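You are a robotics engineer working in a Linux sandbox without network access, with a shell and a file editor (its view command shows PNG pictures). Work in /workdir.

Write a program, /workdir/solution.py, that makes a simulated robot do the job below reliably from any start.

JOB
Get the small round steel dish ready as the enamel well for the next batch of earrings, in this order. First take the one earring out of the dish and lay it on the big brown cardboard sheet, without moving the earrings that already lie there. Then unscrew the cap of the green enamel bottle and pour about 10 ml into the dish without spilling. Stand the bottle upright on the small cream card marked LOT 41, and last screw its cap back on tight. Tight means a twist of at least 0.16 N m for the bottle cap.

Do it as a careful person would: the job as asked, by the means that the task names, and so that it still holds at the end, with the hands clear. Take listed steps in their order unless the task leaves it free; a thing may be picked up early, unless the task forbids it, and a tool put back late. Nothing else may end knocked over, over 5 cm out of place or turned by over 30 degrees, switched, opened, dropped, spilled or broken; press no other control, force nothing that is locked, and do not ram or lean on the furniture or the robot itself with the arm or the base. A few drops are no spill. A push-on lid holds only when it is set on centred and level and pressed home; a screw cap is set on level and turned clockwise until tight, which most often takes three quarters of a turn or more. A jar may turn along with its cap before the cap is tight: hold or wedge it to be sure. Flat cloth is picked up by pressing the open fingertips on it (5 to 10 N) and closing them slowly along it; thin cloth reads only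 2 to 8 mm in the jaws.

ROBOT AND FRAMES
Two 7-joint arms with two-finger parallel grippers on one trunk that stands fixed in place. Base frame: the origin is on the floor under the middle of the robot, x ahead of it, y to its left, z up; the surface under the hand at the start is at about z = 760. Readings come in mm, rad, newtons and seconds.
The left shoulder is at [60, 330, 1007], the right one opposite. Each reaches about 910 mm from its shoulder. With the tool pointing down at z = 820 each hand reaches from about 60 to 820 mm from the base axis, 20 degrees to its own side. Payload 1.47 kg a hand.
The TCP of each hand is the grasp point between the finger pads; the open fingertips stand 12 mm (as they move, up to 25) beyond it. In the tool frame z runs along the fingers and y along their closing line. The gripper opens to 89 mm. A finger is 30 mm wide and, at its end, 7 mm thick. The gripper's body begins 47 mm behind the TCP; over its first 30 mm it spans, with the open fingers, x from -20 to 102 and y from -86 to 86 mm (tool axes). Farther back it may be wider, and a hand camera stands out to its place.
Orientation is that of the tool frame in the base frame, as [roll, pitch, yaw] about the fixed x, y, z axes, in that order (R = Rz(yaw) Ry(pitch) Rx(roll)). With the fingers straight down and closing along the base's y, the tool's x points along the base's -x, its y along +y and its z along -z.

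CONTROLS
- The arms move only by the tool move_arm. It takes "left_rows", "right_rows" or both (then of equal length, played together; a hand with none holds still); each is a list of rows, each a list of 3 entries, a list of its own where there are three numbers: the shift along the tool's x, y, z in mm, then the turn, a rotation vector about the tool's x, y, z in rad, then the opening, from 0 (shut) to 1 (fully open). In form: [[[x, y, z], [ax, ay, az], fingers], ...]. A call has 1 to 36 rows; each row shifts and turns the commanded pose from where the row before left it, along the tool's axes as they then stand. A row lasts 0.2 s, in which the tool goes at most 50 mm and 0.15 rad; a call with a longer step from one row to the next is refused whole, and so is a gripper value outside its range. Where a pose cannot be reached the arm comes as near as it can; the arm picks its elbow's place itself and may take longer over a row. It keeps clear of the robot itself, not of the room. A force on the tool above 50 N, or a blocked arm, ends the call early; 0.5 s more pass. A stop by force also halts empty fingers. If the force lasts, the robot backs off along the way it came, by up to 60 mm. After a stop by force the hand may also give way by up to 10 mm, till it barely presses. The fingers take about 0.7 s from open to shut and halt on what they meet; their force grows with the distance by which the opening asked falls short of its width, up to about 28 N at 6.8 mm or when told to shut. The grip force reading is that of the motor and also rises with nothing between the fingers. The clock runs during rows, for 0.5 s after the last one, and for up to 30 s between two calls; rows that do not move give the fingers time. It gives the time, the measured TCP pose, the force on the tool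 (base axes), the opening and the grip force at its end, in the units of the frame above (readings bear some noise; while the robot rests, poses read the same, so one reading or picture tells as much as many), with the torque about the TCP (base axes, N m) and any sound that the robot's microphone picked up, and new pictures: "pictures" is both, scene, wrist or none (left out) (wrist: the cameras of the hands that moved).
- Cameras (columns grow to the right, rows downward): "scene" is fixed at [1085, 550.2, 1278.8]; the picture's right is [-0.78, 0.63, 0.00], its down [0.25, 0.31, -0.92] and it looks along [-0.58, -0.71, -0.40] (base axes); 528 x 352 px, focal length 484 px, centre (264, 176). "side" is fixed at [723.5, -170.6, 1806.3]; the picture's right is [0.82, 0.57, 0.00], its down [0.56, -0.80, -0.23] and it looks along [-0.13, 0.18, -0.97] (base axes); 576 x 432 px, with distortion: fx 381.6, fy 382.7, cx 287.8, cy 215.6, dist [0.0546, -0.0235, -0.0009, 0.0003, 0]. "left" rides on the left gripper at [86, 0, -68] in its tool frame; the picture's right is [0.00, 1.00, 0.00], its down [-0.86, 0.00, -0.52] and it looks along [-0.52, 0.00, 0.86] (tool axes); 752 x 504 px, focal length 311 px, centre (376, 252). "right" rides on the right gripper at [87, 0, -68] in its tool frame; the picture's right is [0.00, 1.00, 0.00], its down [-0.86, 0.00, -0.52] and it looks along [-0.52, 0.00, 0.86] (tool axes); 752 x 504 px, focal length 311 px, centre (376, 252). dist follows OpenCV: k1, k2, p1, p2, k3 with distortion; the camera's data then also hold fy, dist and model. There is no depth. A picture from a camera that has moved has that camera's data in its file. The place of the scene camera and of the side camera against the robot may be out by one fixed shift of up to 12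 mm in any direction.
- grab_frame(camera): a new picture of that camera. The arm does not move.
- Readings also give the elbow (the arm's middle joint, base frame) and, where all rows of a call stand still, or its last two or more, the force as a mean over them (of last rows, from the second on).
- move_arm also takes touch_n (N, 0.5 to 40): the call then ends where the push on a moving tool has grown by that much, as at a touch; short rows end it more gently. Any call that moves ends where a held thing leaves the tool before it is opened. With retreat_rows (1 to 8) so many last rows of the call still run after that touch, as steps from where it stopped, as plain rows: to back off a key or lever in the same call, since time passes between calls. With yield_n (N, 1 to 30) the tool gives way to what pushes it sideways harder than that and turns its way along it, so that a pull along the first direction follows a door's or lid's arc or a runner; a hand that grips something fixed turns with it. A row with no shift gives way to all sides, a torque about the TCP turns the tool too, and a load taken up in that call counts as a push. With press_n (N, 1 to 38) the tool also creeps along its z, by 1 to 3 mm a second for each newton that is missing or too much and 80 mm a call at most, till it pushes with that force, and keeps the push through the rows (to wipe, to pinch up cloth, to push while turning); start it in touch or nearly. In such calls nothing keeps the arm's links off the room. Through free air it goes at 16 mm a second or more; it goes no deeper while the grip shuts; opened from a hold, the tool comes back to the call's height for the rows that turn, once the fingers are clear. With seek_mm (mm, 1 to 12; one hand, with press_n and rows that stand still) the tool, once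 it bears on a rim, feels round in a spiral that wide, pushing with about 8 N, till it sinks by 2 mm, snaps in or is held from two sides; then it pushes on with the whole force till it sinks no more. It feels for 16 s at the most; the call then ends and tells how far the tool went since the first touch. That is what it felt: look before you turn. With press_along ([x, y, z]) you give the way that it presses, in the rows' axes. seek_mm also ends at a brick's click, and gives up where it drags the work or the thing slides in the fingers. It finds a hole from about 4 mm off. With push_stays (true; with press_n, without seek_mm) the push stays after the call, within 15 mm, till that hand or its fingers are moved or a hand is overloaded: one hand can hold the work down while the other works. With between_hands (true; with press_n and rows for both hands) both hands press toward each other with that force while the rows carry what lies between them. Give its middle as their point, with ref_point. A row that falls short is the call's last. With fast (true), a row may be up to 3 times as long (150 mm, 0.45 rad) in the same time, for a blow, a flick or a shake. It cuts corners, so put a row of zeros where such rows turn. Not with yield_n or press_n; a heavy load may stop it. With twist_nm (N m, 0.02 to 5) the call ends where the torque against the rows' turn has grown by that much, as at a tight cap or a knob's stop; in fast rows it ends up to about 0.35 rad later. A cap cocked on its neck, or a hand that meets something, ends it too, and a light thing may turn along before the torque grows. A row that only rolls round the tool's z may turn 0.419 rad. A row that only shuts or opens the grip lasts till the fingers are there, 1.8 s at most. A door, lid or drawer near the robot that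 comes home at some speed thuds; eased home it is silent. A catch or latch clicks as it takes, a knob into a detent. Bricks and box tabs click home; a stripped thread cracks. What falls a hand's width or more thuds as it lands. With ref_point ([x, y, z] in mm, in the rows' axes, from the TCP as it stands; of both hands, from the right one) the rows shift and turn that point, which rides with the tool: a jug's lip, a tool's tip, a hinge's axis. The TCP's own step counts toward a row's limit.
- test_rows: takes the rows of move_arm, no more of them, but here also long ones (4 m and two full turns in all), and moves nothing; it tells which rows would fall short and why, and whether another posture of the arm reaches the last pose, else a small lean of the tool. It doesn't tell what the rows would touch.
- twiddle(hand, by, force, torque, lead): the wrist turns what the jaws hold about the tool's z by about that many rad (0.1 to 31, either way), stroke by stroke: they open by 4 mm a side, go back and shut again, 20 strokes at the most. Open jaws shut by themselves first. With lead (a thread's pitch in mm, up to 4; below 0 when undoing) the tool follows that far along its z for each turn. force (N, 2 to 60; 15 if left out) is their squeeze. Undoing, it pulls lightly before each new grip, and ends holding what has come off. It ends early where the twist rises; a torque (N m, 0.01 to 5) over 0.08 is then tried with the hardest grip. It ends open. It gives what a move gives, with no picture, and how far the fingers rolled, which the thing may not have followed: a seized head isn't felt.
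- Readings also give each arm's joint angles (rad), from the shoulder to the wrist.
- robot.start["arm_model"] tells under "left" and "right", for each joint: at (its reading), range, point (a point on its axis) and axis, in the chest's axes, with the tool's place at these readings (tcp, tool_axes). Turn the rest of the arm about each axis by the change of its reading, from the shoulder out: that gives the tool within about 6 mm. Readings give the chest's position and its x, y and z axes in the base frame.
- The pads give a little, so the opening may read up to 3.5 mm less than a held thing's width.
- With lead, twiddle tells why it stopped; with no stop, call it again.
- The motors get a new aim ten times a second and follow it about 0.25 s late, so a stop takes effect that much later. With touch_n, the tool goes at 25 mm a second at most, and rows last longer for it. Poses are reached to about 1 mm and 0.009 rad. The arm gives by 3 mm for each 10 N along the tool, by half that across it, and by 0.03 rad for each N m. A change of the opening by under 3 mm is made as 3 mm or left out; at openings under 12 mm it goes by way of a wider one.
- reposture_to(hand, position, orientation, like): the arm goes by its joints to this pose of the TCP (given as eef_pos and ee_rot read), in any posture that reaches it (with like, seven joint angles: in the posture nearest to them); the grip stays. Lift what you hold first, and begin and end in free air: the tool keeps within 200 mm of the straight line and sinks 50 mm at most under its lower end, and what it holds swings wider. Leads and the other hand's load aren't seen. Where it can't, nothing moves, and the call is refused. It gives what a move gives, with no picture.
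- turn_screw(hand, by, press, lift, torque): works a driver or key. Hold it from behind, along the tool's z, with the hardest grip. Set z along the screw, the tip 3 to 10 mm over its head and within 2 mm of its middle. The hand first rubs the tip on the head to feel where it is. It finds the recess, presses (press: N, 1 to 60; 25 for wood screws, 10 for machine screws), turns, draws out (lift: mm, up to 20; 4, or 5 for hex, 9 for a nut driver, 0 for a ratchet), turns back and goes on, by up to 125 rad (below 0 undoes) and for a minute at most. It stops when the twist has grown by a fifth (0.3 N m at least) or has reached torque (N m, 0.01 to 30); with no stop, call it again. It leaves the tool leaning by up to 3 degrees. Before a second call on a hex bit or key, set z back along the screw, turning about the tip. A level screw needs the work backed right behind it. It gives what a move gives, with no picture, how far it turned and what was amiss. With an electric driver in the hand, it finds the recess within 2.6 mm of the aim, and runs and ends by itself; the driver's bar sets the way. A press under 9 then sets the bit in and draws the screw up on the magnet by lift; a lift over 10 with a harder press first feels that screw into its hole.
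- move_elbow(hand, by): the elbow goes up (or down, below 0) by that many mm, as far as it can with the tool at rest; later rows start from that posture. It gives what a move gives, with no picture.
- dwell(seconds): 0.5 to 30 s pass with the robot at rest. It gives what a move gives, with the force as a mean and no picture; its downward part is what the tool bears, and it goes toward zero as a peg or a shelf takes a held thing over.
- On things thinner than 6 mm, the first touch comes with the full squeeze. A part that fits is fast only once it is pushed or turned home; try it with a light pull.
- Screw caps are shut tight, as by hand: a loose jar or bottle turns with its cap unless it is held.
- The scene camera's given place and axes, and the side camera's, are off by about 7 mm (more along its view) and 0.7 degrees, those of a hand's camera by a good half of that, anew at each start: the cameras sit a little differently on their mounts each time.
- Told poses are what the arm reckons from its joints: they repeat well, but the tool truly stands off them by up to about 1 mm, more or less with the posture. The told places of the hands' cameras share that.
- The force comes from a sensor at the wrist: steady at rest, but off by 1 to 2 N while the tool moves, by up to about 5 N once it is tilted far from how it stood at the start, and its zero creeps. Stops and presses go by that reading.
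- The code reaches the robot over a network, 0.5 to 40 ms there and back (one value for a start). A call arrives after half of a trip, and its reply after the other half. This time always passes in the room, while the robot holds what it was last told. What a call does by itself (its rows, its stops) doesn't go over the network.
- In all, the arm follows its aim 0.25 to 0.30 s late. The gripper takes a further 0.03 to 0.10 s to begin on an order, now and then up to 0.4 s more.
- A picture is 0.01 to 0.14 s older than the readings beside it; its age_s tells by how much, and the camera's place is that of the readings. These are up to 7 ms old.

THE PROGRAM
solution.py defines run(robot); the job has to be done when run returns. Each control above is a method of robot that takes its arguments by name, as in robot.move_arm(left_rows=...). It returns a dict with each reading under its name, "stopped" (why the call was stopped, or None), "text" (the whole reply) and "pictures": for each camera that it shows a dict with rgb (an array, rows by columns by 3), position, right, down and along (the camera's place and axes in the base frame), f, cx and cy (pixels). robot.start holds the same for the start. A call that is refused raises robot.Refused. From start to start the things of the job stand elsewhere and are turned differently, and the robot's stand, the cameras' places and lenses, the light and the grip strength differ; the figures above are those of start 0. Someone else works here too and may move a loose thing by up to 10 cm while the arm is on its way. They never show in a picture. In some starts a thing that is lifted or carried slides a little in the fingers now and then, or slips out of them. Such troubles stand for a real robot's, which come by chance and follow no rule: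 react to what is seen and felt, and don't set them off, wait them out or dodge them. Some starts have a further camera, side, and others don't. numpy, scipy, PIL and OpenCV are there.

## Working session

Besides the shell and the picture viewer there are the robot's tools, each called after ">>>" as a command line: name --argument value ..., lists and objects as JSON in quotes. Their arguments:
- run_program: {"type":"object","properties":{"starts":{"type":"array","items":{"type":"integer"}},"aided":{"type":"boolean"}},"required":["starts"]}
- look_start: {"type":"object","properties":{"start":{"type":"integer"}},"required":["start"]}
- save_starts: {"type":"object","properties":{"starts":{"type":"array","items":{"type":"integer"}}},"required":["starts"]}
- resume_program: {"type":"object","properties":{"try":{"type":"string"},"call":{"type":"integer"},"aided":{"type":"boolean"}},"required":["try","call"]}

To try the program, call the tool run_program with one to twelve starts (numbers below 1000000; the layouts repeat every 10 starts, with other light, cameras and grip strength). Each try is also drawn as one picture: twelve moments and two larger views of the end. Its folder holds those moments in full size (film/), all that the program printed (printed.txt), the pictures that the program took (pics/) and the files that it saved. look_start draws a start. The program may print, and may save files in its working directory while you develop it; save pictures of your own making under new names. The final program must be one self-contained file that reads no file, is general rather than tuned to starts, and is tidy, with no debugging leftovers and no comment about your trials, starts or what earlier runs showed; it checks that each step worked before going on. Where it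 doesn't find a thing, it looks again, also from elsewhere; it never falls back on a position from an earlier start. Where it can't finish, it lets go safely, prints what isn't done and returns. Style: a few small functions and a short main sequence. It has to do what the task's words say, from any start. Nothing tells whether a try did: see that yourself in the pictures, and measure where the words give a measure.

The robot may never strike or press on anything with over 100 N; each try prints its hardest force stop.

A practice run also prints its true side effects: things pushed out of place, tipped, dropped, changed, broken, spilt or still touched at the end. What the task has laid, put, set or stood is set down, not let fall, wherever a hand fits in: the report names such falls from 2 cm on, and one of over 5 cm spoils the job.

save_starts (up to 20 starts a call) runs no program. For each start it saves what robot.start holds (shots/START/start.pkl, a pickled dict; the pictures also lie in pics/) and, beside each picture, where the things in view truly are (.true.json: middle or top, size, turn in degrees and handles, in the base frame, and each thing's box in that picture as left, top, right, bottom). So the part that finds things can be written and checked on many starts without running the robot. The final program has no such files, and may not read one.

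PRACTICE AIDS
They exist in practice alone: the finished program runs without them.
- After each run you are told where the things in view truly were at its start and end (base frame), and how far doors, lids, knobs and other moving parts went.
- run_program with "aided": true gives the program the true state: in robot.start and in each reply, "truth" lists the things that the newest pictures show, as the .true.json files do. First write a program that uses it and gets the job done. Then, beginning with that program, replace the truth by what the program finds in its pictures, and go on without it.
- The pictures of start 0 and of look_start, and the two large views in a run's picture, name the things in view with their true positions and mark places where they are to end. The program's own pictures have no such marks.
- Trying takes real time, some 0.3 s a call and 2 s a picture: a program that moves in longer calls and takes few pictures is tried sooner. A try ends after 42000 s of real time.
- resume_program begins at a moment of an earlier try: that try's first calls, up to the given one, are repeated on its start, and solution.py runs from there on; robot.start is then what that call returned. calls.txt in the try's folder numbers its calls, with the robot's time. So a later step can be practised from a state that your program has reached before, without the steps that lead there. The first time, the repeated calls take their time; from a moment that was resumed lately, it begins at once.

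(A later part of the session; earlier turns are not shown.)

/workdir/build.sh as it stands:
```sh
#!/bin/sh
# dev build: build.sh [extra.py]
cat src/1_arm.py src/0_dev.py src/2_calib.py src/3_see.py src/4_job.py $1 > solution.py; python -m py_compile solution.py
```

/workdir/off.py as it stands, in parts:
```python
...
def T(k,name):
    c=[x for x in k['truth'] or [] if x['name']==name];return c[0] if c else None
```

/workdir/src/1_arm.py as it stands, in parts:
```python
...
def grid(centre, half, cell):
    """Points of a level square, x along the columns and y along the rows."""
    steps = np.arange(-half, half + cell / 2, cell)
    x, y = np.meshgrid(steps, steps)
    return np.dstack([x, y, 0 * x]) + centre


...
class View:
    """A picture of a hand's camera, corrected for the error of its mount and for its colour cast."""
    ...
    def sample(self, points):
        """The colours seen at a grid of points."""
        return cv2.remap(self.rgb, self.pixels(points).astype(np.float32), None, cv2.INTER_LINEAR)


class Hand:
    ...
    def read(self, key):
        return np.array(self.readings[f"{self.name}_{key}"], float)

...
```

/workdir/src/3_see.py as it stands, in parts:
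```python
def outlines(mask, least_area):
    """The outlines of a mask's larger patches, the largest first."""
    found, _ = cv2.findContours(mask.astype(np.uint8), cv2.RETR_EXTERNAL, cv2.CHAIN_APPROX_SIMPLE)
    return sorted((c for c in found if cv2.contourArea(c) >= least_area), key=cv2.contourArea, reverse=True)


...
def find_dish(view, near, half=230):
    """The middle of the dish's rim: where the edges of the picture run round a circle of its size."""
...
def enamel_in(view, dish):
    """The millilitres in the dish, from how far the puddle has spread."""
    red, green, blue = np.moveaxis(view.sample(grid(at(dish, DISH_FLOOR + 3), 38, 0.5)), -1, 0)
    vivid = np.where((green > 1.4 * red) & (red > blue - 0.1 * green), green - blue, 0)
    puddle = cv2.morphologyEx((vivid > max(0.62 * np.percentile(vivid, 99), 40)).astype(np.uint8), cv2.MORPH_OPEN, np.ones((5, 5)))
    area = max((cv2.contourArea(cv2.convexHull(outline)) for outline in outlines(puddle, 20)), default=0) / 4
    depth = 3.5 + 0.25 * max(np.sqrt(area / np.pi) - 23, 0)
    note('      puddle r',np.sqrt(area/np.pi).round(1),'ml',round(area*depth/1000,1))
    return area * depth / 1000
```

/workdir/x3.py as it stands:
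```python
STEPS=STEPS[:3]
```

```bash
cd /workdir; for r in 020_start21 021_start34; do grep "^T " runs/$r/log.txt | tr '\n' ';' | cut -c1-700; echo; ls runs/$r | tr '\n' ' '; done; cat pm.py; python pm.py v/a.png 2 1 150,0,600,380 runs/020_start21/k002*.pkl runs/021_start34/k002*.pkl runs/019_start21/k062*.pkl $(ls runs/019_start34/*gauge.pkl | tail -1)
```

```text
T 141.5 141.4 20.0;T 142.2 142.2 18.0;T 143.2 143.1 16.0;T 144.2 144.1 14.0;T 145.0 144.9 12.0;T 145.7 145.7 10.0;T 146.6 146.5 8.0;T 147.4 147.3 6.0;T 148.2 148.2 4.0;T 149.1 149.0 2.0;T 149.9 149.8 0.0;T 151.0 150.9 -1.0;T 152.1 152.0 -2.0;T 152.9 152.8 -3.0;T 153.8 153.7 -4.0;T 154.5 154.5 -5.0;T 155.4 155.3 -6.0;T 156.5 156.4 -7.0;T 159.6 159.6 -8.0;T 161.9 161.5 -9.0;T 162.7 162.6 -10.0;T 163.9 163.8 -11.0;T 165.1 165.1 14.0;T 167.9 168.2 39.0;

calls.txt film film.png k001_.pkl k002_.pkl log.txt pics printed.txt solution.py T 140.1 140.1 20.0;T 141.2 141.0 18.0;T 142.0 142.0 16.0;T 142.8 142.7 14.0;T 143.5 143.5 12.0;T 144.4 144.3 10.0;T 145.1 145.1 8.0;T 146.0 145.9 6.0;T 146.7 146.7 4.0;T 147.6 147.6 2.0;T 148.6 148.5 0.0;T 149.4 149.4 -2.0;T 150.6 150.5 -4.0;T 151.5 151.4 -6.0;T 152.3 152.2 -8.0;T 153.3 153.3 -9.0;T 156.0 155.9 -10.0;T 157.5 157.5 -11.0;T 158.6 158.6 -12.0;T 160.1 160.0 -13.0;T 161.1 161.1 -14.0;T 162.5 162.4 -15.0;T 163.9 163.8 10.0;T 166.8 166.9 39.0;

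calls.txt film film.png k001_.pkl k002_.pkl log.txt pics printed.txt solution.py import sys,cv2,numpy as np,pickle,os
# pm.py out cols scale x0,y0,x1,y1 pkls...
out,cols,sc=sys.argv[1],int(sys.argv[2]),float(sys.argv[3]);box=list(map(int,sys.argv[4].split(',')))
ims=[]
for f in sys.argv[5:]:
    im=pickle.load(open(f,'rb'))['pic']['rgb'][box[1]:box[3],box[0]:box[2],::-1]
    im=cv2.resize(im,None,fx=sc,fy=sc,interpolation=cv2.INTER_CUBIC if sc>1 else cv2.INTER_AREA)
    p=f.split('/');cv2.putText(im,p[-2].split('start')[-1]+' '+p[-1][1:-4],(3,12),0,.4,(0,255,255),1);ims.append(im)
while len(ims)%cols: ims.append(np.zeros_like(ims[0]))
cv2.imwrite(out,np.vstack([np.hstack(ims[i:i+cols]) for i in range(0,len(ims),cols)]))
```

View /workdir/v/a.png

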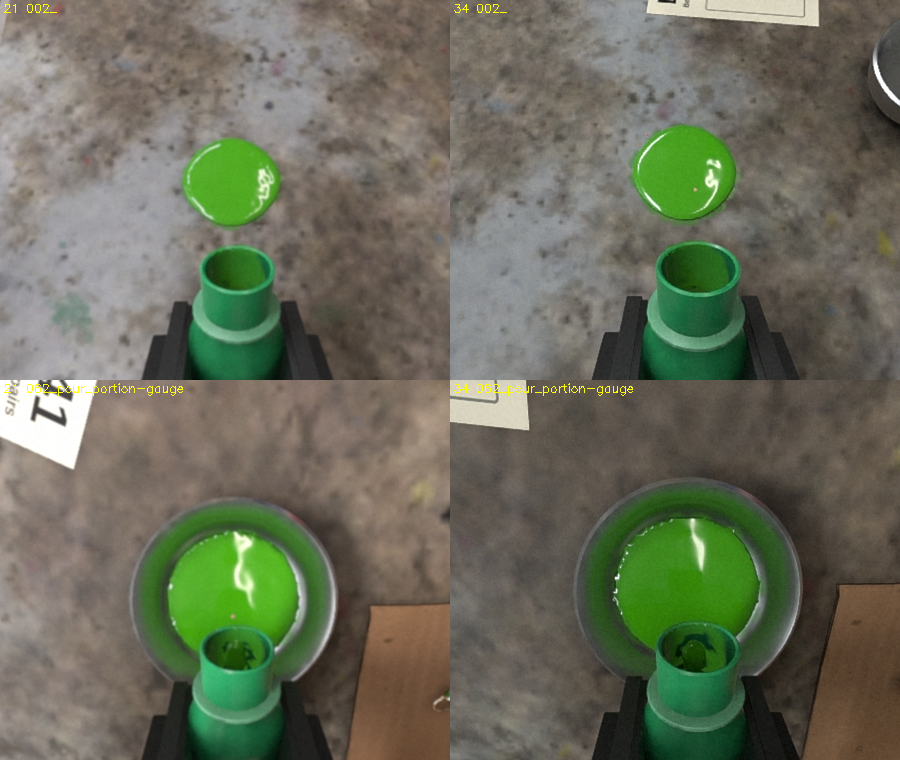

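```bash
cd /workdir; cat off.py; cat > t11.py <<'E'
from off import *
import glob
for r in ('020_start21','021_start34'):
    for f in sorted(glob.glob(f'runs/{r}/k*.pkl')):
        k=pickle.load(open(f,'rb'));v=View(k['pic'],k['mount'],k['tint'])
        pts=grid(np.array([430,-170,762.]),60,0.25);red,green,blue=np.moveaxis(v.sample(pts),-1,0)
        m=(green>1.3*red)&(red>blue-0.1*green)&(green-blue>45)
        o=outlines(cv2.morphologyEx(m.astype(np.uint8),cv2.MORPH_OPEN,np.ones((9,9))),500)[0];a=cv2.contourArea(cv2.convexHull(o))/16
        print(f,round(np.sqrt(a/np.pi),1),round(a*3.5/1000,1))
E
python t11.py; for s in 21 26 34; do echo; grep "puddle" runs/019_start$s/log.txt | awk '{printf "%s ",$3}'; done; ls runs/010_start0 runs/012_start0 | head -60 | tr '\n' ' '
```

```text
import glob,pickle
for f in sorted(glob.glob('src/[1-8]*.py')): exec(open(f).read())
note=print
np.set_printoptions(precision=2,suppress=True,linewidth=200)
def K(run,tag): return [pickle.load(open(f,'rb')) for f in sorted(glob.glob(f'runs/{run}/k*_{tag}.pkl'))]
def T(k,name):
    c=[x for x in k['truth'] or [] if x['name']==name];return c[0] if c else None
runs/020_start21/k001_.pkl 33.0 12.0
runs/020_start21/k002_.pkl 33.0 12.0
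runs/021_start34/k001_.pkl 35.2 13.6
runs/021_start34/k002_.pkl 34.1 12.8

0.0 0.0 0.0 0.0 0.0 0.0 0.0 1.5 3.5 2.6 7.1 7.6 9.0 9.5 9.5 9.2 8.9 8.8 10.1 10.7 15.3 17.1 18.5 19.4 20.1 20.8 21.4 22.0 22.2 23.3 23.7 24.1 24.3 24.4 25.1 25.2 25.6 25.7 26.4 27.1 
0.0 0.0 0.0 0.0 0.0 0.0 0.0 0.0 2.4 7.2 8.2 8.4 8.5 8.5 8.5 8.2 10.6 10.3 12.0 13.1 14.1 15.2 16.0 16.7 17.4 18.0 18.5 19.9 20.3 21.3 21.6 23.2 23.9 24.2 24.6 24.8 25.1 25.2 26.0 26.8 
0.0 0.0 0.0 0.0 0.0 0.0 0.0 0.0 0.0 0.0 0.0 4.8 5.3 4.8 4.7 8.0 7.6 11.8 13.5 14.6 15.5 16.6 17.3 17.9 19.7 20.2 20.8 21.0 22.2 22.6 23.4 23.9 24.0 24.7 24.8 25.5 25.7 25.7 26.2 27.6 runs/010_start0: calls.txt film film.png k001_open.pkl k002_v0L1.pkl k003_v0L2.pkl k004_v0pre.pkl k005_v0flow0.pkl k006_v0flow1.pkl k007_v0flow2.pkl k008_v0flow3.pkl k009_v0flow4.pkl k010_v1rest0.pkl k011_v1rest1.pkl k012_v1rest2.pkl k013_v1L1.pkl k014_v1L2.pkl k015_v1pre.pkl k016_v1flow0.pkl k017_v1flow1.pkl k018_v1flow2.pkl k019_v1flow3.pkl k020_v2rest0.pkl k021_v2rest1.pkl k022_v2rest2.pkl k023_v2L1.pkl k024_v2L2.pkl k025_v2pre.pkl k026_v2flow0.pkl k027_v2flow1.pkl k028_v2flow2.pkl k029_v2flow3.pkl k030_v3rest0.pkl k031_v3rest1.pkl k032_v3rest2.pkl k033_v3L1.pkl k034_v3L2.pkl k035_v3pre.pkl k036_v3flow0.pkl k037_v3flow1.pkl k038_v3flow2.pkl k039_v3flow3.pkl k040_v3flow4.pkl k041_v3flow5.pkl k042_v4rest0.pkl k043_v4rest1.pkl k044_v4rest2.pkl k045_v4L1.pkl k046_v4L2.pkl log.txt pics printed.txt solution.py  runs/012_start0: calls.txt film film.png k001_open.pkl 
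```

```bash
cd /workdir; cat > t11.py <<'E'
from off import *
import glob
import off
for f in sorted(glob.glob(f'runs/010_start0/k*v[1-4][rLf]*.pkl')+glob.glob(f'runs/010_start0/k*v0f*.pkl')):
    k=pickle.load(open(f,'rb'));v=View(k['pic'],k.get('mount',np.zeros(6)),k.get('tint',np.ones(3)))
    d=T(k,'steel dish')
    if d is None: continue
    off.note=lambda *a:None
    s=find_dish(v,np.array(d['centre'],float),70)
    off.note=lambda *a:print(f[-16:],*a,k.get('clock'))
    if s is not None: enamel_in(v,s)
E
python t11.py; python pm.py v/a.png 4 1.3 260,100,500,330 runs/010_start0/k0{11,13,21,23,43,45}_*.pkl runs/019_start26/k06[01]*gauge.pkl
```

```text
k005_v0flow0.pkl       puddle r 7.6 ml 0.6 203.9
k006_v0flow1.pkl       puddle r 16.7 ml 3.1 205.4
k007_v0flow2.pkl       puddle r 19.5 ml 4.2 206.9
k008_v0flow3.pkl       puddle r 20.2 ml 4.5 208.5
k009_v0flow4.pkl       puddle r 20.2 ml 4.5 210.0
k010_v1rest0.pkl       puddle r 20.0 ml 4.4 213.9
k011_v1rest1.pkl       puddle r 20.0 ml 4.4 217.4
k012_v1rest2.pkl       puddle r 20.0 ml 4.4 226.0
t0/k013_v1L1.pkl       puddle r 22.8 ml 5.7 253.6
t0/k014_v1L2.pkl       puddle r 23.9 ml 6.7 256.0
k016_v1flow0.pkl       puddle r 21.5 ml 5.1 286.8
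k017_v1flow1.pkl       puddle r 22.7 ml 5.7 288.3
k020_v2rest0.pkl       puddle r 25.4 ml 8.3 295.2
k021_v2rest1.pkl       puddle r 25.4 ml 8.4 298.8
k022_v2rest2.pkl       puddle r 25.4 ml 8.3 307.3
t0/k023_v2L1.pkl       puddle r 28.1 ml 11.9 335.7
t0/k024_v2L2.pkl       puddle r 28.9 ml 13.1 338.7
k026_v2flow0.pkl       puddle r 26.3 ml 9.4 370.7
k027_v2flow1.pkl       puddle r 26.3 ml 9.4 372.2
k028_v2flow2.pkl       puddle r 26.3 ml 9.4 373.8
k029_v2flow3.pkl       puddle r 26.2 ml 9.3 375.3
k030_v3rest0.pkl       puddle r 25.7 ml 8.6 379.4
k031_v3rest1.pkl       puddle r 25.7 ml 8.7 382.9
k032_v3rest2.pkl       puddle r 25.7 ml 8.7 391.5
t0/k033_v3L1.pkl       puddle r 28.4 ml 12.4 419.2
t0/k034_v3L2.pkl       puddle r 29.2 ml 13.6 422.2
k036_v3flow0.pkl       puddle r 25.7 ml 8.6 453.6
k037_v3flow1.pkl       puddle r 27.1 ml 10.4 455.1
k038_v3flow2.pkl       puddle r 28.0 ml 11.7 456.7
k039_v3flow3.pkl       puddle r 28.5 ml 12.4 458.2
k040_v3flow4.pkl       puddle r 29.0 ml 13.1 459.7
k041_v3flow5.pkl       puddle r 29.0 ml 13.2 461.3
k042_v4rest0.pkl       puddle r 29.4 ml 13.9 465.4
k043_v4rest1.pkl       puddle r 29.5 ml 14.0 468.9
k044_v4rest2.pkl       puddle r 29.4 ml 13.9 477.4
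t0/k045_v4L1.pkl       puddle r 31.4 ml 17.4 505.2
t0/k046_v4L2.pkl       puddle r 33.6 ml 21.9 507.4
```

View /workdir/v/a.png

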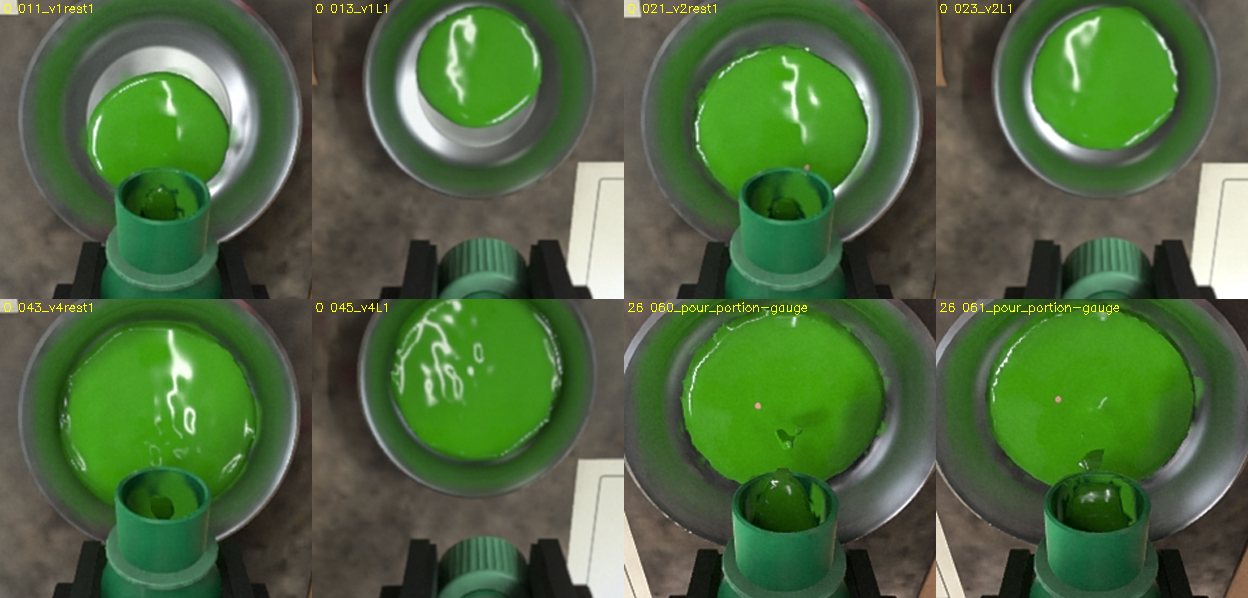

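```bash
cd /workdir; python - <<'E'
s=open('src/3_see.py').read()
s=s.replace("depth = 3.5 + 0.25 * max(np.sqrt(area / np.pi) - 23, 0)","depth = 2 + 0.115 * np.sqrt(area / np.pi)")
open('src/3_see.py','w').write(s)
E
./build.sh x3.py
```

```text
(no output)
```

>>> run_program --starts '[44,45,46,47,48,49,50,51,52,53,54,55]' --aided true

```text
start 44: the program ran to its end; ended at 129 s after 92 calls; force stops 0; side effects: enamel green is still touched; enamel green/cap is still touched; picture: runs/022_start44/film.png
truly, at the start (base frame, mm): cardboard sheet middle [758.0, -233.0, 762.0], turned 90.0 degrees; green enamel bottle middle [828.0, 103.0, 806.0], turned -35.0 degrees; steel dish middle [590.0, -110.0, 774.0], turned 90.0 degrees; lot card middle [471.0, 1.0, 760.0], turned 84.0 degrees; bottle cap middle [515.0, 280.0, 852.0], turned 90.0 degrees; bottle cap middle [570.0, 225.0, 852.0], turned 90.0 degrees; black enamel bottle middle [515.0, 280.0, 808.0], turned 90.0 degrees; yellow enamel bottle middle [570.0, 225.0, 808.0], turned 90.0 degrees; bottle cap middle [575.0, 335.0, 852.0], turned 90.0 degrees; bottle cap middle [510.0, 400.0, 864.0], turned -90.0 degrees; spray button middle [685.0, 37.0, 861.0], slid to -0.0 (shut 0.0, open 5.0); white enamel bottle middle [575.0, 335.0, 808.0], turned 90.0 degrees; hardener bottle middle [510.0, 400.0, 814.0], turned -90.0 degrees
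truly, at the end (base frame, mm): cardboard sheet middle [758.0, -234.0, 762.0], turned 90.0 degrees; green enamel bottle middle [390.0, -150.0, 806.0], turned -32.0 degrees; steel dish middle [592.0, -103.0, 774.0], turned 90.0 degrees; lot card middle [471.0, 1.0, 760.0], turned 84.0 degrees; bottle cap middle [401.0, 171.0, 908.0], turned -135.0 degrees; bottle cap middle [515.0, 280.0, 852.0], turned 90.0 degrees; bottle cap middle [570.0, 225.0, 852.0], turned 90.0 degrees; black enamel bottle middle [515.0, 280.0, 808.0], turned 90.0 degrees; yellow enamel bottle middle [570.0, 225.0, 808.0], turned 90.0 degrees; bottle cap middle [575.0, 335.0, 852.0], turned 90.0 degrees; bottle cap middle [510.0, 400.0, 864.0], turned -90.0 degrees; white enamel bottle middle [575.0, 335.0, 808.0], turned 90.0 degrees; hardener bottle middle [510.0, 400.0, 814.0], turned -90.0 degrees; spray button middle [685.0, 37.0, 861.0], slid to -0.0 (shut 0.0, open 5.0); mixing cup middle [685.0, 270.0, 786.0], turned 90.0 degrees; red earring middle [713.0, -84.0, 762.0], turned -101.0 degrees
truly, parts that move: spray button slides from 0 (shut) to 5 (open) mm: -0 at the start, -0 to -0 on the way, -0 at the end
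Done.

start 45: the program ran to its end; ended at 136 s after 92 calls; force stops 0; side effects: enamel green is still touched; enamel green/cap is still touched; picture: runs/022_start45/film.png
truly, at the start (base frame, mm): green earring middle [590.0, -110.0, 769.0], turned 90.0 degrees; cardboard sheet middle [758.0, -233.0, 762.0], turned 90.0 degrees; green enamel bottle middle [887.0, 88.0, 806.0], turned 13.0 degrees; steel dish middle [590.0, -110.0, 774.0], turned 90.0 degrees; lot card middle [471.0, 8.0, 760.0], turned -178.0 degrees; bottle cap middle [515.0, 280.0, 852.0], turned 90.0 degrees; bottle cap middle [570.0, 225.0, 852.0], turned 90.0 degrees; black enamel bottle middle [515.0, 280.0, 808.0], turned 90.0 degrees; yellow enamel bottle middle [570.0, 225.0, 808.0], turned 90.0 degrees; bottle cap middle [575.0, 335.0, 852.0], turned 90.0 degrees; bottle cap middle [510.0, 400.0, 864.0], turned -90.0 degrees; spray button middle [685.0, 37.0, 861.0], slid to -0.0 (shut 0.0, open 5.0); white enamel bottle middle [575.0, 335.0, 808.0], turned 90.0 degrees; thinner spray bottle middle [685.0, 37.0, 805.0], turned 30.0 degrees; hardener bottle middle [510.0, 400.0, 814.0], turned -90.0 degrees; bottle cap middle [742.0, 75.0, 837.0], turned 90.0 degrees
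truly, at the end (base frame, mm): cardboard sheet middle [758.0, -233.0, 762.0], turned 90.0 degrees; green enamel bottle middle [391.0, -149.0, 806.0], turned 13.0 degrees; steel dish middle [591.0, -109.0, 774.0], turned 90.0 degrees; lot card middle [471.0, 8.0, 760.0], turned -178.0 degrees; bottle cap middle [401.0, 172.0, 907.0], turned -86.0 degrees; bottle cap middle [515.0, 280.0, 852.0], turned 90.0 degrees; bottle cap middle [570.0, 225.0, 852.0], turned 90.0 degrees; black enamel bottle middle [515.0, 280.0, 808.0], turned 90.0 degrees; yellow enamel bottle middle [570.0, 225.0, 808.0], turned 90.0 degrees; bottle cap middle [575.0, 335.0, 852.0], turned 90.0 degrees; bottle cap middle [510.0, 400.0, 864.0], turned -90.0 degrees; white enamel bottle middle [575.0, 335.0, 808.0], turned 90.0 degrees; hardener bottle middle [510.0, 400.0, 814.0], turned -90.0 degrees; spray button middle [685.0, 37.0, 861.0], slid to -0.0 (shut 0.0, open 5.0); mixing cup middle [685.0, 270.0, 786.0], turned 90.0 degrees; red earring middle [713.0, -84.0, 762.0], turned -101.0 degrees
truly, parts that move: spray button slides from 0 (shut) to 5 (open) mm: -0 at the start, -0 to -0 on the way, -0 at the end; blanks drawer slides from 0 (shut) to 85 (open) mm: -0 at the start, -0 to -0 on the way, -0 at the end
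Done.

start 46: the program ran to its end; ended at 147 s after 107 calls; force stops 0; side effects: enamel green is still touched; enamel green/cap is still touched; picture: runs/022_start46/film.png
truly, at the start (base frame, mm): green earring middle [590.0, -60.0, 769.0], turned 90.0 degrees; cardboard sheet middle [758.0, -183.0, 762.0], turned 90.0 degrees; green enamel bottle middle [818.0, 239.0, 806.0], turned -128.0 degrees; steel dish middle [590.0, -60.0, 774.0], turned 90.0 degrees; lot card middle [488.0, -102.0, 760.0], turned 0.0 degrees; bottle cap middle [515.0, 330.0, 852.0], turned 90.0 degrees; bottle cap middle [570.0, 275.0, 852.0], turned 90.0 degrees; bottle cap middle [510.0, 450.0, 864.0], turned -90.0 degrees; bottle cap middle [575.0, 385.0, 852.0], turned 90.0 degrees; black enamel bottle middle [515.0, 330.0, 808.0], turned 90.0 degrees; yellow enamel bottle middle [570.0, 275.0, 808.0], turned 90.0 degrees; spray button middle [685.0, 87.0, 861.0], slid to -0.0 (shut 0.0, open 5.0); white enamel bottle middle [575.0, 385.0, 808.0], turned 90.0 degrees; hardener bottle middle [510.0, 450.0, 814.0], turned -90.0 degrees; thinner spray bottle middle [685.0, 87.0, 805.0], turned 30.0 degrees; cigarette butt middle [575.0, -440.0, 767.0], turned -20.0 degrees
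truly, at the end (base frame, mm): cardboard sheet middle [758.0, -183.0, 762.0], turned 90.0 degrees; green enamel bottle middle [386.0, -151.0, 806.0], turned -127.0 degrees; steel dish middle [592.0, -57.0, 774.0], turned 96.0 degrees; lot card middle [488.0, -102.0, 760.0], turned 0.0 degrees; bottle cap middle [400.0, 170.0, 908.0], turned 135.0 degrees; bottle cap middle [515.0, 330.0, 852.0], turned 90.0 degrees; bottle cap middle [570.0, 275.0, 852.0], turned 90.0 degrees; black enamel bottle middle [515.0, 330.0, 808.0], turned 90.0 degrees; yellow enamel bottle middle [570.0, 275.0, 808.0], turned 90.0 degrees; bottle cap middle [575.0, 385.0, 852.0], turned 90.0 degrees; spray button middle [685.0, 87.0, 861.0], slid to -0.0 (shut 0.0, open 5.0); white enamel bottle middle [575.0, 385.0, 808.0], turned 90.0 degrees; bottle cap middle [510.0, 450.0, 864.0], turned -90.0 degrees; thinner spray bottle middle [685.0, 87.0, 805.0], turned 30.0 degrees; hardener bottle middle [510.0, 450.0, 814.0], turned -90.0 degrees; cigarette butt middle [575.0, -440.0, 767.0], turned -20.0 degrees
truly, parts that move: spray button slides from 0 (shut) to 5 (open) mm: -0 at the start, -0 to -0 on the way, -0 at the end
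Done.

start 47: the program ran to its end; ended at 134 s after 92 calls; force stops 0; side effects: enamel green is still touched; enamel green/cap is still touched; picture: runs/022_start47/film.png
truly, at the start (base frame, mm): green earring middle [640.0, -60.0, 769.0], turned 90.0 degrees; cardboard sheet middle [808.0, -183.0, 762.0], turned 90.0 degrees; green enamel bottle middle [542.0, 141.0, 806.0], turned -92.0 degrees; steel dish middle [640.0, -60.0, 774.0], turned 90.0 degrees; lot card middle [542.0, 58.0, 760.0], turned -104.0 degrees; bottle cap middle [542.0, 141.0, 848.0], turned -92.0 degrees; bottle cap middle [565.0, 330.0, 852.0], turned 90.0 degrees; bottle cap middle [620.0, 275.0, 852.0], turned 90.0 degrees; bottle cap middle [560.0, 450.0, 864.0], turned -90.0 degrees; black enamel bottle middle [565.0, 330.0, 808.0], turned 90.0 degrees; bottle cap middle [625.0, 385.0, 852.0], turned 90.0 degrees; yellow enamel bottle middle [620.0, 275.0, 808.0], turned 90.0 degrees; hardener bottle middle [560.0, 450.0, 814.0], turned -90.0 degrees; spray button middle [735.0, 87.0, 861.0], slid to -0.0 (shut 0.0, open 5.0); white enamel bottle middle [625.0, 385.0, 808.0], turned 90.0 degrees; cigarette butt middle [625.0, -440.0, 767.0], turned -20.0 degrees
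truly, at the end (base frame, mm): green earring middle [754.0, -111.0, 765.0], turned 114.0 degrees; cardboard sheet middle [808.0, -183.0, 762.0], turned 90.0 degrees; green enamel bottle middle [390.0, -150.0, 806.0], turned -91.0 degrees; steel dish middle [640.0, -60.0, 774.0], turned 90.0 degrees; lot card middle [542.0, 58.0, 760.0], turned -104.0 degrees; bottle cap middle [401.0, 173.0, 906.0], turned 171.0 degrees; bottle cap middle [565.0, 330.0, 852.0], turned 90.0 degrees; bottle cap middle [620.0, 275.0, 852.0], turned 90.0 degrees; black enamel bottle middle [565.0, 330.0, 808.0], turned 90.0 degrees; yellow enamel bottle middle [620.0, 275.0, 808.0], turned 90.0 degrees; bottle cap middle [625.0, 385.0, 852.0], turned 90.0 degrees; bottle cap middle [560.0, 450.0, 864.0], turned -90.0 degrees; white enamel bottle middle [625.0, 385.0, 808.0], turned 90.0 degrees; hardener bottle middle [560.0, 450.0, 814.0], turned -90.0 degrees; spray button middle [735.0, 87.0, 861.0], slid to -0.0 (shut 0.0, open 5.0); thinner spray bottle middle [735.0, 87.0, 805.0], turned 30.0 degrees
truly, parts that move: spray button slides from 0 (shut) to 5 (open) mm: -0 at the start, -0 to -0 on the way, -0 at the end
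Done.

start 48: the program ran to its end; ended at 128 s after 92 calls; force stops 0; side effects: enamel green is still touched; enamel green/cap is still touched; picture: runs/022_start48/film.png
truly, at the start (base frame, mm): green earring middle [590.0, -60.0, 769.0], turned 90.0 degrees; cardboard sheet middle [758.0, -183.0, 762.0], turned 90.0 degrees; green enamel bottle middle [587.0, 220.0, 806.0], turned 35.0 degrees; steel dish middle [590.0, -60.0, 774.0], turned 90.0 degrees; lot card middle [480.0, 20.0, 760.0], turned 90.0 degrees; bottle cap middle [515.0, 330.0, 852.0], turned 90.0 degrees; bottle cap middle [570.0, 275.0, 852.0], turned 90.0 degrees; bottle cap middle [587.0, 220.0, 848.0], turned 35.0 degrees; bottle cap middle [575.0, 385.0, 852.0], turned 90.0 degrees; bottle cap middle [510.0, 450.0, 864.0], turned -90.0 degrees; black enamel bottle middle [515.0, 330.0, 808.0], turned 90.0 degrees; yellow enamel bottle middle [570.0, 275.0, 808.0], turned 90.0 degrees; white enamel bottle middle [575.0, 385.0, 808.0], turned 90.0 degrees; hardener bottle middle [510.0, 450.0, 814.0], turned -90.0 degrees; wooden stirrer middle [515.0, 547.0, 828.0], turned 90.0 degrees; mixing cup middle [685.0, 320.0, 786.0], turned 90.0 degrees
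truly, at the end (base frame, mm): green earring middle [701.0, -102.0, 765.0], turned 114.0 degrees; cardboard sheet middle [758.0, -183.0, 762.0], turned 90.0 degrees; green enamel bottle middle [388.0, -149.0, 806.0], turned 34.0 degrees; steel dish middle [593.0, -44.0, 774.0], turned 88.0 degrees; lot card middle [480.0, 20.0, 760.0], turned 90.0 degrees; bottle cap middle [401.0, 171.0, 907.0], turned -65.0 degrees; bottle cap middle [515.0, 330.0, 852.0], turned 90.0 degrees; bottle cap middle [570.0, 275.0, 852.0], turned 90.0 degrees; black enamel bottle middle [515.0, 330.0, 808.0], turned 90.0 degrees; yellow enamel bottle middle [570.0, 275.0, 808.0], turned 90.0 degrees; bottle cap middle [575.0, 385.0, 852.0], turned 90.0 degrees; spray button middle [685.0, 87.0, 861.0], slid to -0.0 (shut 0.0, open 5.0); white enamel bottle middle [575.0, 385.0, 808.0], turned 90.0 degrees; bottle cap middle [510.0, 450.0, 864.0], turned -90.0 degrees; thinner spray bottle middle [685.0, 87.0, 805.0], turned 30.0 degrees; hardener bottle middle [510.0, 450.0, 814.0], turned -90.0 degrees
truly, parts that move: spray button slides from 0 (shut) to 5 (open) mm: -0 at the start, -0 to -0 on the way, -0 at the end
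Done.

start 49: the program ran to its end; ended at 133 s after 92 calls; force stops 0; side effects: enamel green is still touched; enamel green/cap is still touched; picture: runs/022_start49/film.png
truly, at the start (base frame, mm): green earring middle [590.0, -10.0, 769.0], turned 90.0 degrees; cardboard sheet middle [758.0, -133.0, 762.0], turned 90.0 degrees; green enamel bottle middle [677.0, 252.0, 806.0], turned 153.0 degrees; steel dish middle [590.0, -10.0, 774.0], turned 90.0 degrees; lot card middle [511.0, 104.0, 760.0], turned 76.0 degrees; bottle cap middle [515.0, 380.0, 852.0], turned 90.0 degrees; bottle cap middle [570.0, 325.0, 852.0], turned 90.0 degrees; black enamel bottle middle [515.0, 380.0, 808.0], turned 90.0 degrees; bottle cap middle [575.0, 435.0, 852.0], turned 90.0 degrees; yellow enamel bottle middle [570.0, 325.0, 808.0], turned 90.0 degrees; bottle cap middle [510.0, 500.0, 864.0], turned -90.0 degrees; spray button middle [684.0, 137.0, 861.0], slid to -0.0 (shut 0.0, open 5.0); red earring middle [712.0, 26.0, 772.0], turned -55.0 degrees; bottle cap middle [677.0, 252.0, 848.0], turned 153.0 degrees; red earring middle [726.0, 33.0, 770.0], turned -125.0 degrees; thinner spray bottle middle [684.0, 137.0, 805.0], turned 30.0 degrees
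truly, at the end (base frame, mm): green earring middle [704.0, -63.0, 765.0], turned 113.0 degrees; cardboard sheet middle [758.0, -133.0, 762.0], turned 90.0 degrees; green enamel bottle middle [388.0, -152.0, 806.0], turned 152.0 degrees; steel dish middle [591.0, -9.0, 774.0], turned 90.0 degrees; lot card middle [511.0, 104.0, 760.0], turned 76.0 degrees; bottle cap middle [400.0, 170.0, 907.0], turned 55.0 degrees; bottle cap middle [570.0, 325.0, 852.0], turned 90.0 degrees; bottle cap middle [515.0, 380.0, 852.0], turned 90.0 degrees; yellow enamel bottle middle [570.0, 325.0, 808.0], turned 90.0 degrees; black enamel bottle middle [515.0, 380.0, 808.0], turned 90.0 degrees; spray button middle [684.0, 137.0, 861.0], slid to -0.0 (shut 0.0, open 5.0); cigarette butt middle [575.0, -390.0, 767.0], turned -20.0 degrees; thinner spray bottle middle [684.0, 137.0, 805.0], turned 30.0 degrees; lump of char middle [602.0, -395.0, 767.0], turned 90.0 degrees; bottle cap middle [575.0, 435.0, 852.0], turned 90.0 degrees; white enamel bottle middle [575.0, 435.0, 808.0], turned 90.0 degrees
truly, parts that move: spray button slides from 0 (shut) to 5 (open) mm: -0 at the start, -0 to -0 on the way, -0 at the end
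Done.

start 50: the program ran to its end; ended at 134 s after 92 calls; force stops 0; side effects: enamel green is still touched; enamel green/cap is still touched; picture: runs/022_start50/film.png
truly, at the start (base frame, mm): green earring middle [590.0, -61.0, 769.0], turned 90.0 degrees; cardboard sheet middle [758.0, -184.0, 762.0], turned 90.0 degrees; green enamel bottle middle [639.0, 145.0, 806.0], turned -72.0 degrees; steel dish middle [590.0, -60.0, 774.0], turned 90.0 degrees; lot card middle [480.0, 20.0, 760.0], turned 90.0 degrees; bottle cap middle [515.0, 330.0, 852.0], turned 90.0 degrees; bottle cap middle [570.0, 275.0, 852.0], turned 90.0 degrees; black enamel bottle middle [515.0, 330.0, 808.0], turned 90.0 degrees; bottle cap middle [510.0, 450.0, 864.0], turned -90.0 degrees; yellow enamel bottle middle [570.0, 275.0, 808.0], turned 90.0 degrees; bottle cap middle [575.0, 385.0, 852.0], turned 90.0 degrees; bottle cap middle [639.0, 145.0, 848.0], turned -72.0 degrees; hardener bottle middle [510.0, 450.0, 814.0], turned -90.0 degrees; white enamel bottle middle [575.0, 385.0, 808.0], turned 90.0 degrees; spray button middle [685.0, 86.0, 861.0], slid to -0.0 (shut 0.0, open 5.0)
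truly, at the end (base frame, mm): green earring middle [700.0, -104.0, 765.0], turned 116.0 degrees; cardboard sheet middle [758.0, -183.0, 762.0], turned 90.0 degrees; green enamel bottle middle [388.0, -151.0, 806.0], turned -72.0 degrees; steel dish middle [593.0, -52.0, 774.0], turned 89.0 degrees; lot card middle [480.0, 20.0, 760.0], turned 90.0 degrees; bottle cap middle [399.0, 172.0, 907.0], turned -166.0 degrees; bottle cap middle [515.0, 330.0, 852.0], turned 90.0 degrees; bottle cap middle [570.0, 275.0, 852.0], turned 90.0 degrees; black enamel bottle middle [515.0, 330.0, 808.0], turned 90.0 degrees; yellow enamel bottle middle [570.0, 275.0, 808.0], turned 90.0 degrees; bottle cap middle [575.0, 385.0, 852.0], turned 90.0 degrees; white enamel bottle middle [575.0, 385.0, 808.0], turned 90.0 degrees; spray button middle [685.0, 86.0, 861.0], slid to -0.0 (shut 0.0, open 5.0); bottle cap middle [510.0, 450.0, 864.0], turned -90.0 degrees; thinner spray bottle middle [685.0, 86.0, 805.0], turned 30.0 degrees; hardener bottle middle [510.0, 450.0, 814.0], turned -90.0 degrees
truly, parts that move: spray button slides from 0 (shut) to 5 (open) mm: -0 at the start, -0 to -0 on the way, -0 at the end
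Done.

start 51: the program ran to its end; ended at 141 s after 97 calls; force stops 0; side effects: enamel green is still touched; enamel green/cap is still touched; picture: runs/022_start51/film.png
truly, at the start (base frame, mm): cardboard sheet middle [808.0, -184.0, 762.0], turned 90.0 degrees; green enamel bottle middle [718.0, 210.0, 806.0], turned 7.0 degrees; steel dish middle [640.0, -60.0, 774.0], turned 90.0 degrees; lot card middle [532.0, 69.0, 760.0], turned -114.0 degrees; bottle cap middle [565.0, 330.0, 852.0], turned 90.0 degrees; bottle cap middle [620.0, 275.0, 852.0], turned 90.0 degrees; black enamel bottle middle [565.0, 330.0, 808.0], turned 90.0 degrees; bottle cap middle [560.0, 450.0, 864.0], turned -90.0 degrees; bottle cap middle [625.0, 385.0, 852.0], turned 90.0 degrees; yellow enamel bottle middle [620.0, 275.0, 808.0], turned 90.0 degrees
truly, at the end (base frame, mm): cardboard sheet middle [808.0, -183.0, 762.0], turned 90.0 degrees; green enamel bottle middle [388.0, -148.0, 806.0], turned 7.0 degrees; steel dish middle [641.0, -59.0, 774.0], turned 90.0 degrees; lot card middle [532.0, 69.0, 760.0], turned -114.0 degrees; bottle cap middle [401.0, 172.0, 905.0], turned -8.0 degrees; bottle cap middle [565.0, 330.0, 852.0], turned 90.0 degrees; bottle cap middle [620.0, 275.0, 852.0], turned 90.0 degrees; black enamel bottle middle [565.0, 330.0, 808.0], turned 90.0 degrees; yellow enamel bottle middle [620.0, 275.0, 808.0], turned 90.0 degrees; bottle cap middle [625.0, 385.0, 852.0], turned 90.0 degrees; bottle cap middle [560.0, 450.0, 864.0], turned -90.0 degrees; white enamel bottle middle [625.0, 385.0, 808.0], turned 90.0 degrees; hardener bottle middle [560.0, 450.0, 814.0], turned -90.0 degrees; spray button middle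 [735.0, 86.0, 861.0], slid to -0.0 (shut 0.0, open 5.0); thinner spray bottle middle [735.0, 86.0, 805.0], turned 30.0 degrees; cigarette butt middle [625.0, -441.0, 767.0], turned -20.0 degrees
truly, parts that move: spray button slides from 0 (shut) to 5 (open) mm: -0 at the start, -0 to -0 on the way, -0 at the end
Done.

start 52: the program ran to its end; ended at 136 s after 92 calls; force stops 0; side effects: enamel green is still touched; enamel green/cap is still touched; picture: runs/022_start52/film.png
truly, at the start (base frame, mm): green earring middle [590.0, -61.0, 769.0], turned 90.0 degrees; cardboard sheet middle [758.0, -184.0, 762.0], turned 90.0 degrees; green enamel bottle middle [802.0, 65.0, 806.0], turned -55.0 degrees; steel dish middle [590.0, -60.0, 774.0], turned 90.0 degrees; lot card middle [483.0, -7.0, 760.0], turned 8.0 degrees; bottle cap middle [570.0, 275.0, 852.0], turned 90.0 degrees; bottle cap middle [515.0, 330.0, 852.0], turned 90.0 degrees; spray button middle [685.0, 86.0, 861.0], slid to -0.0 (shut 0.0, open 5.0); yellow enamel bottle middle [570.0, 275.0, 808.0], turned 90.0 degrees; black enamel bottle middle [515.0, 330.0, 808.0], turned 90.0 degrees; bottle cap middle [575.0, 385.0, 852.0], turned 90.0 degrees; thinner spray bottle middle [685.0, 86.0, 805.0], turned 30.0 degrees; bottle cap middle [510.0, 450.0, 864.0], turned -90.0 degrees
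truly, at the end (base frame, mm): green earring middle [702.0, -103.0, 765.0], turned 118.0 degrees; cardboard sheet middle [758.0, -183.0, 762.0], turned 90.0 degrees; green enamel bottle middle [384.0, -151.0, 806.0], turned -56.0 degrees; steel dish middle [591.0, -58.0, 774.0], turned 91.0 degrees; lot card middle [483.0, -7.0, 760.0], turned 8.0 degrees; bottle cap middle [400.0, 169.0, 907.0], turned -154.0 degrees; bottle cap middle [515.0, 330.0, 852.0], turned 90.0 degrees; bottle cap middle [570.0, 275.0, 852.0], turned 90.0 degrees; black enamel bottle middle [515.0, 330.0, 808.0], turned 90.0 degrees; yellow enamel bottle middle [570.0, 275.0, 808.0], turned 90.0 degrees; bottle cap middle [575.0, 385.0, 852.0], turned 90.0 degrees; spray button middle [685.0, 86.0, 861.0], slid to -0.0 (shut 0.0, open 5.0); white enamel bottle middle [575.0, 385.0, 808.0], turned 90.0 degrees; bottle cap middle [510.0, 450.0, 864.0], turned -90.0 degrees; thinner spray bottle middle [685.0, 86.0, 805.0], turned 30.0 degrees; hardener bottle middle [510.0, 450.0, 814.0], turned -90.0 degrees
truly, parts that move: spray button slides from 0 (shut) to 5 (open) mm: -0 at the start, -0 to -0 on the way, -0 at the end
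Done.

start 53: the program ran to its end; ended at 130 s after 92 calls; force stops 0; side effects: enamel green is still touched; enamel green/cap is still touched; picture: runs/022_start53/film.png
truly, at the start (base frame, mm): cardboard sheet middle [808.0, -234.0, 762.0], turned 90.0 degrees; green enamel bottle middle [875.0, 190.0, 806.0], turned -125.0 degrees; steel dish middle [640.0, -110.0, 774.0], turned 90.0 degrees; lot card middle [530.0, -30.0, 760.0], turned 90.0 degrees; bottle cap middle [565.0, 280.0, 852.0], turned 90.0 degrees; bottle cap middle [620.0, 225.0, 852.0], turned 90.0 degrees; black enamel bottle middle [565.0, 280.0, 808.0], turned 90.0 degrees; bottle cap middle [560.0, 400.0, 864.0], turned -90.0 degrees; bottle cap middle [625.0, 335.0, 852.0], turned 90.0 degrees; yellow enamel bottle middle [620.0, 225.0, 808.0], turned 90.0 degrees
truly, at the end (base frame, mm): cardboard sheet middle [808.0, -234.0, 762.0], turned 90.0 degrees; green enamel bottle middle [390.0, -151.0, 806.0], turned -122.0 degrees; steel dish middle [641.0, -111.0, 774.0], turned 90.0 degrees; lot card middle [530.0, -30.0, 760.0], turned 90.0 degrees; bottle cap middle [401.0, 169.0, 907.0], turned 138.0 degrees; bottle cap middle [565.0, 280.0, 852.0], turned 90.0 degrees; black enamel bottle middle [565.0, 280.0, 808.0], turned 90.0 degrees; bottle cap middle [620.0, 225.0, 852.0], turned 90.0 degrees; yellow enamel bottle middle [620.0, 225.0, 808.0], turned 90.0 degrees; bottle cap middle [560.0, 400.0, 864.0], turned -90.0 degrees; bottle cap middle [625.0, 335.0, 852.0], turned 90.0 degrees; hardener bottle middle [560.0, 400.0, 814.0], turned -90.0 degrees; white enamel bottle middle [625.0, 335.0, 808.0], turned 90.0 degrees; spray button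 middle [735.0, 36.0, 861.0], slid to -0.0 (shut 0.0, open 5.0); mixing cup middle [735.0, 270.0, 786.0], turned 90.0 degrees; stick tin middle [565.0, 480.0, 795.0], turned 90.0 degrees
truly, parts that move: spray button slides from 0 (shut) to 5 (open) mm: -0 at the start, -0 to -0 on the way, -0 at the end
Done.

start 54: the program ran to its end; ended at 134 s after 92 calls; force stops 0; side effects: enamel green is still touched; enamel green/cap is still touched; picture: runs/022_start54/film.png
truly, at the start (base frame, mm): green earring middle [590.0, -110.0, 769.0], turned 90.0 degrees; cardboard sheet middle [758.0, -233.0, 762.0], turned 90.0 degrees; green enamel bottle middle [828.0, 103.0, 806.0], turned -35.0 degrees; steel dish middle [590.0, -110.0, 774.0], turned 90.0 degrees; lot card middle [471.0, 1.0, 760.0], turned 84.0 degrees; bottle cap middle [515.0, 280.0, 852.0], turned 90.0 degrees; bottle cap middle [570.0, 225.0, 852.0], turned 90.0 degrees; black enamel bottle middle [515.0, 280.0, 808.0], turned 90.0 degrees; yellow enamel bottle middle [570.0, 225.0, 808.0], turned 90.0 degrees; bottle cap middle [575.0, 335.0, 852.0], turned 90.0 degrees; bottle cap middle [510.0, 400.0, 864.0], turned -90.0 degrees; spray button middle [685.0, 37.0, 861.0], slid to -0.0 (shut 0.0, open 5.0); white enamel bottle middle [575.0, 335.0, 808.0], turned 90.0 degrees; hardener bottle middle [510.0, 400.0, 814.0], turned -90.0 degrees; thinner spray bottle middle [685.0, 37.0, 805.0], turned 30.0 degrees; bottle cap middle [742.0, 75.0, 837.0], turned 90.0 degrees
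truly, at the end (base frame, mm): cardboard sheet middle [758.0, -233.0, 762.0], turned 90.0 degrees; green enamel bottle middle [388.0, -150.0, 806.0], turned -32.0 degrees; steel dish middle [591.0, -106.0, 774.0], turned 90.0 degrees; lot card middle [471.0, 1.0, 760.0], turned 84.0 degrees; bottle cap middle [401.0, 171.0, 910.0], turned -136.0 degrees; bottle cap middle [515.0, 280.0, 852.0], turned 90.0 degrees; bottle cap middle [570.0, 225.0, 852.0], turned 90.0 degrees; black enamel bottle middle [515.0, 280.0, 808.0], turned 90.0 degrees; yellow enamel bottle middle [570.0, 225.0, 808.0], turned 90.0 degrees; bottle cap middle [575.0, 335.0, 852.0], turned 90.0 degrees; bottle cap middle [510.0, 400.0, 864.0], turned -90.0 degrees; white enamel bottle middle [575.0, 335.0, 808.0], turned 90.0 degrees; hardener bottle middle [510.0, 400.0, 814.0], turned -90.0 degrees; spray button middle [685.0, 37.0, 861.0], slid to -0.0 (shut 0.0, open 5.0); mixing cup middle [685.0, 270.0, 786.0], turned 90.0 degrees; thinner spray bottle middle [685.0, 37.0, 805.0], turned 30.0 degrees
truly, parts that move: spray button slides from 0 (shut) to 5 (open) mm: -0 at the start, -0 to -0 on the way, -0 at the end
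Done.

start 55: the program ran to its end; ended at 143 s after 97 calls; force stops 0; side effects: enamel green is still touched; enamel green/cap is still touched; picture: runs/022_start55/film.png
truly, at the start (base frame, mm): cardboard sheet middle [758.0, -233.0, 762.0], turned 90.0 degrees; green enamel bottle middle [887.0, 88.0, 806.0], turned 13.0 degrees; steel dish middle [590.0, -110.0, 774.0], turned 90.0 degrees; lot card middle [471.0, 8.0, 760.0], turned -178.0 degrees; bottle cap middle [515.0, 280.0, 852.0], turned 90.0 degrees; bottle cap middle [570.0, 225.0, 852.0], turned 90.0 degrees; black enamel bottle middle [515.0, 280.0, 808.0], turned 90.0 degrees; yellow enamel bottle middle [570.0, 225.0, 808.0], turned 90.0 degrees; bottle cap middle [575.0, 335.0, 852.0], turned 90.0 degrees; bottle cap middle [510.0, 400.0, 864.0], turned -90.0 degrees; spray button middle [685.0, 37.0, 861.0], slid to -0.0 (shut 0.0, open 5.0); white enamel bottle middle [575.0, 335.0, 808.0], turned 90.0 degrees; hardener bottle middle [510.0, 400.0, 814.0], turned -90.0 degrees; thinner spray bottle middle [685.0, 37.0, 805.0], turned 30.0 degrees; bottle cap middle [742.0, 75.0, 837.0], turned 90.0 degrees
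truly, at the end (base frame, mm): cardboard sheet middle [758.0, -233.0, 762.0], turned 90.0 degrees; green enamel bottle middle [388.0, -149.0, 806.0], turned 14.0 degrees; steel dish middle [592.0, -104.0, 774.0], turned 90.0 degrees; lot card middle [471.0, 8.0, 760.0], turned -178.0 degrees; bottle cap middle [399.0, 169.0, 907.0], turned -8.0 degrees; bottle cap middle [515.0, 280.0, 852.0], turned 90.0 degrees; bottle cap middle [570.0, 225.0, 852.0], turned 90.0 degrees; black enamel bottle middle [515.0, 280.0, 808.0], turned 90.0 degrees; yellow enamel bottle middle [570.0, 225.0, 808.0], turned 90.0 degrees; bottle cap middle [575.0, 335.0, 852.0], turned 90.0 degrees; bottle cap middle [510.0, 400.0, 864.0], turned -90.0 degrees; white enamel bottle middle [575.0, 335.0, 808.0], turned 90.0 degrees; hardener bottle middle [510.0, 400.0, 814.0], turned -90.0 degrees; spray button middle [685.0, 37.0, 861.0], slid to -0.0 (shut 0.0, open 5.0); mixing cup middle [685.0, 270.0, 786.0], turned 90.0 degrees; thinner spray bottle middle [685.0, 37.0, 805.0], turned 30.0 degrees
truly, parts that move: spray button slides from 0 (shut) to 5 (open) mm: -0 at the start, -0 to -0 on the way, -0 at the end; blanks drawer slides from 0 (shut) to 85 (open) mm: -0 at the start, -0 to -0 on the way, -0 at the end; yellow drawer slides from 0 (shut) to 85 (open) mm: 0 at the start, 0 to 0 on the way, 0 at the end
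Done.
```

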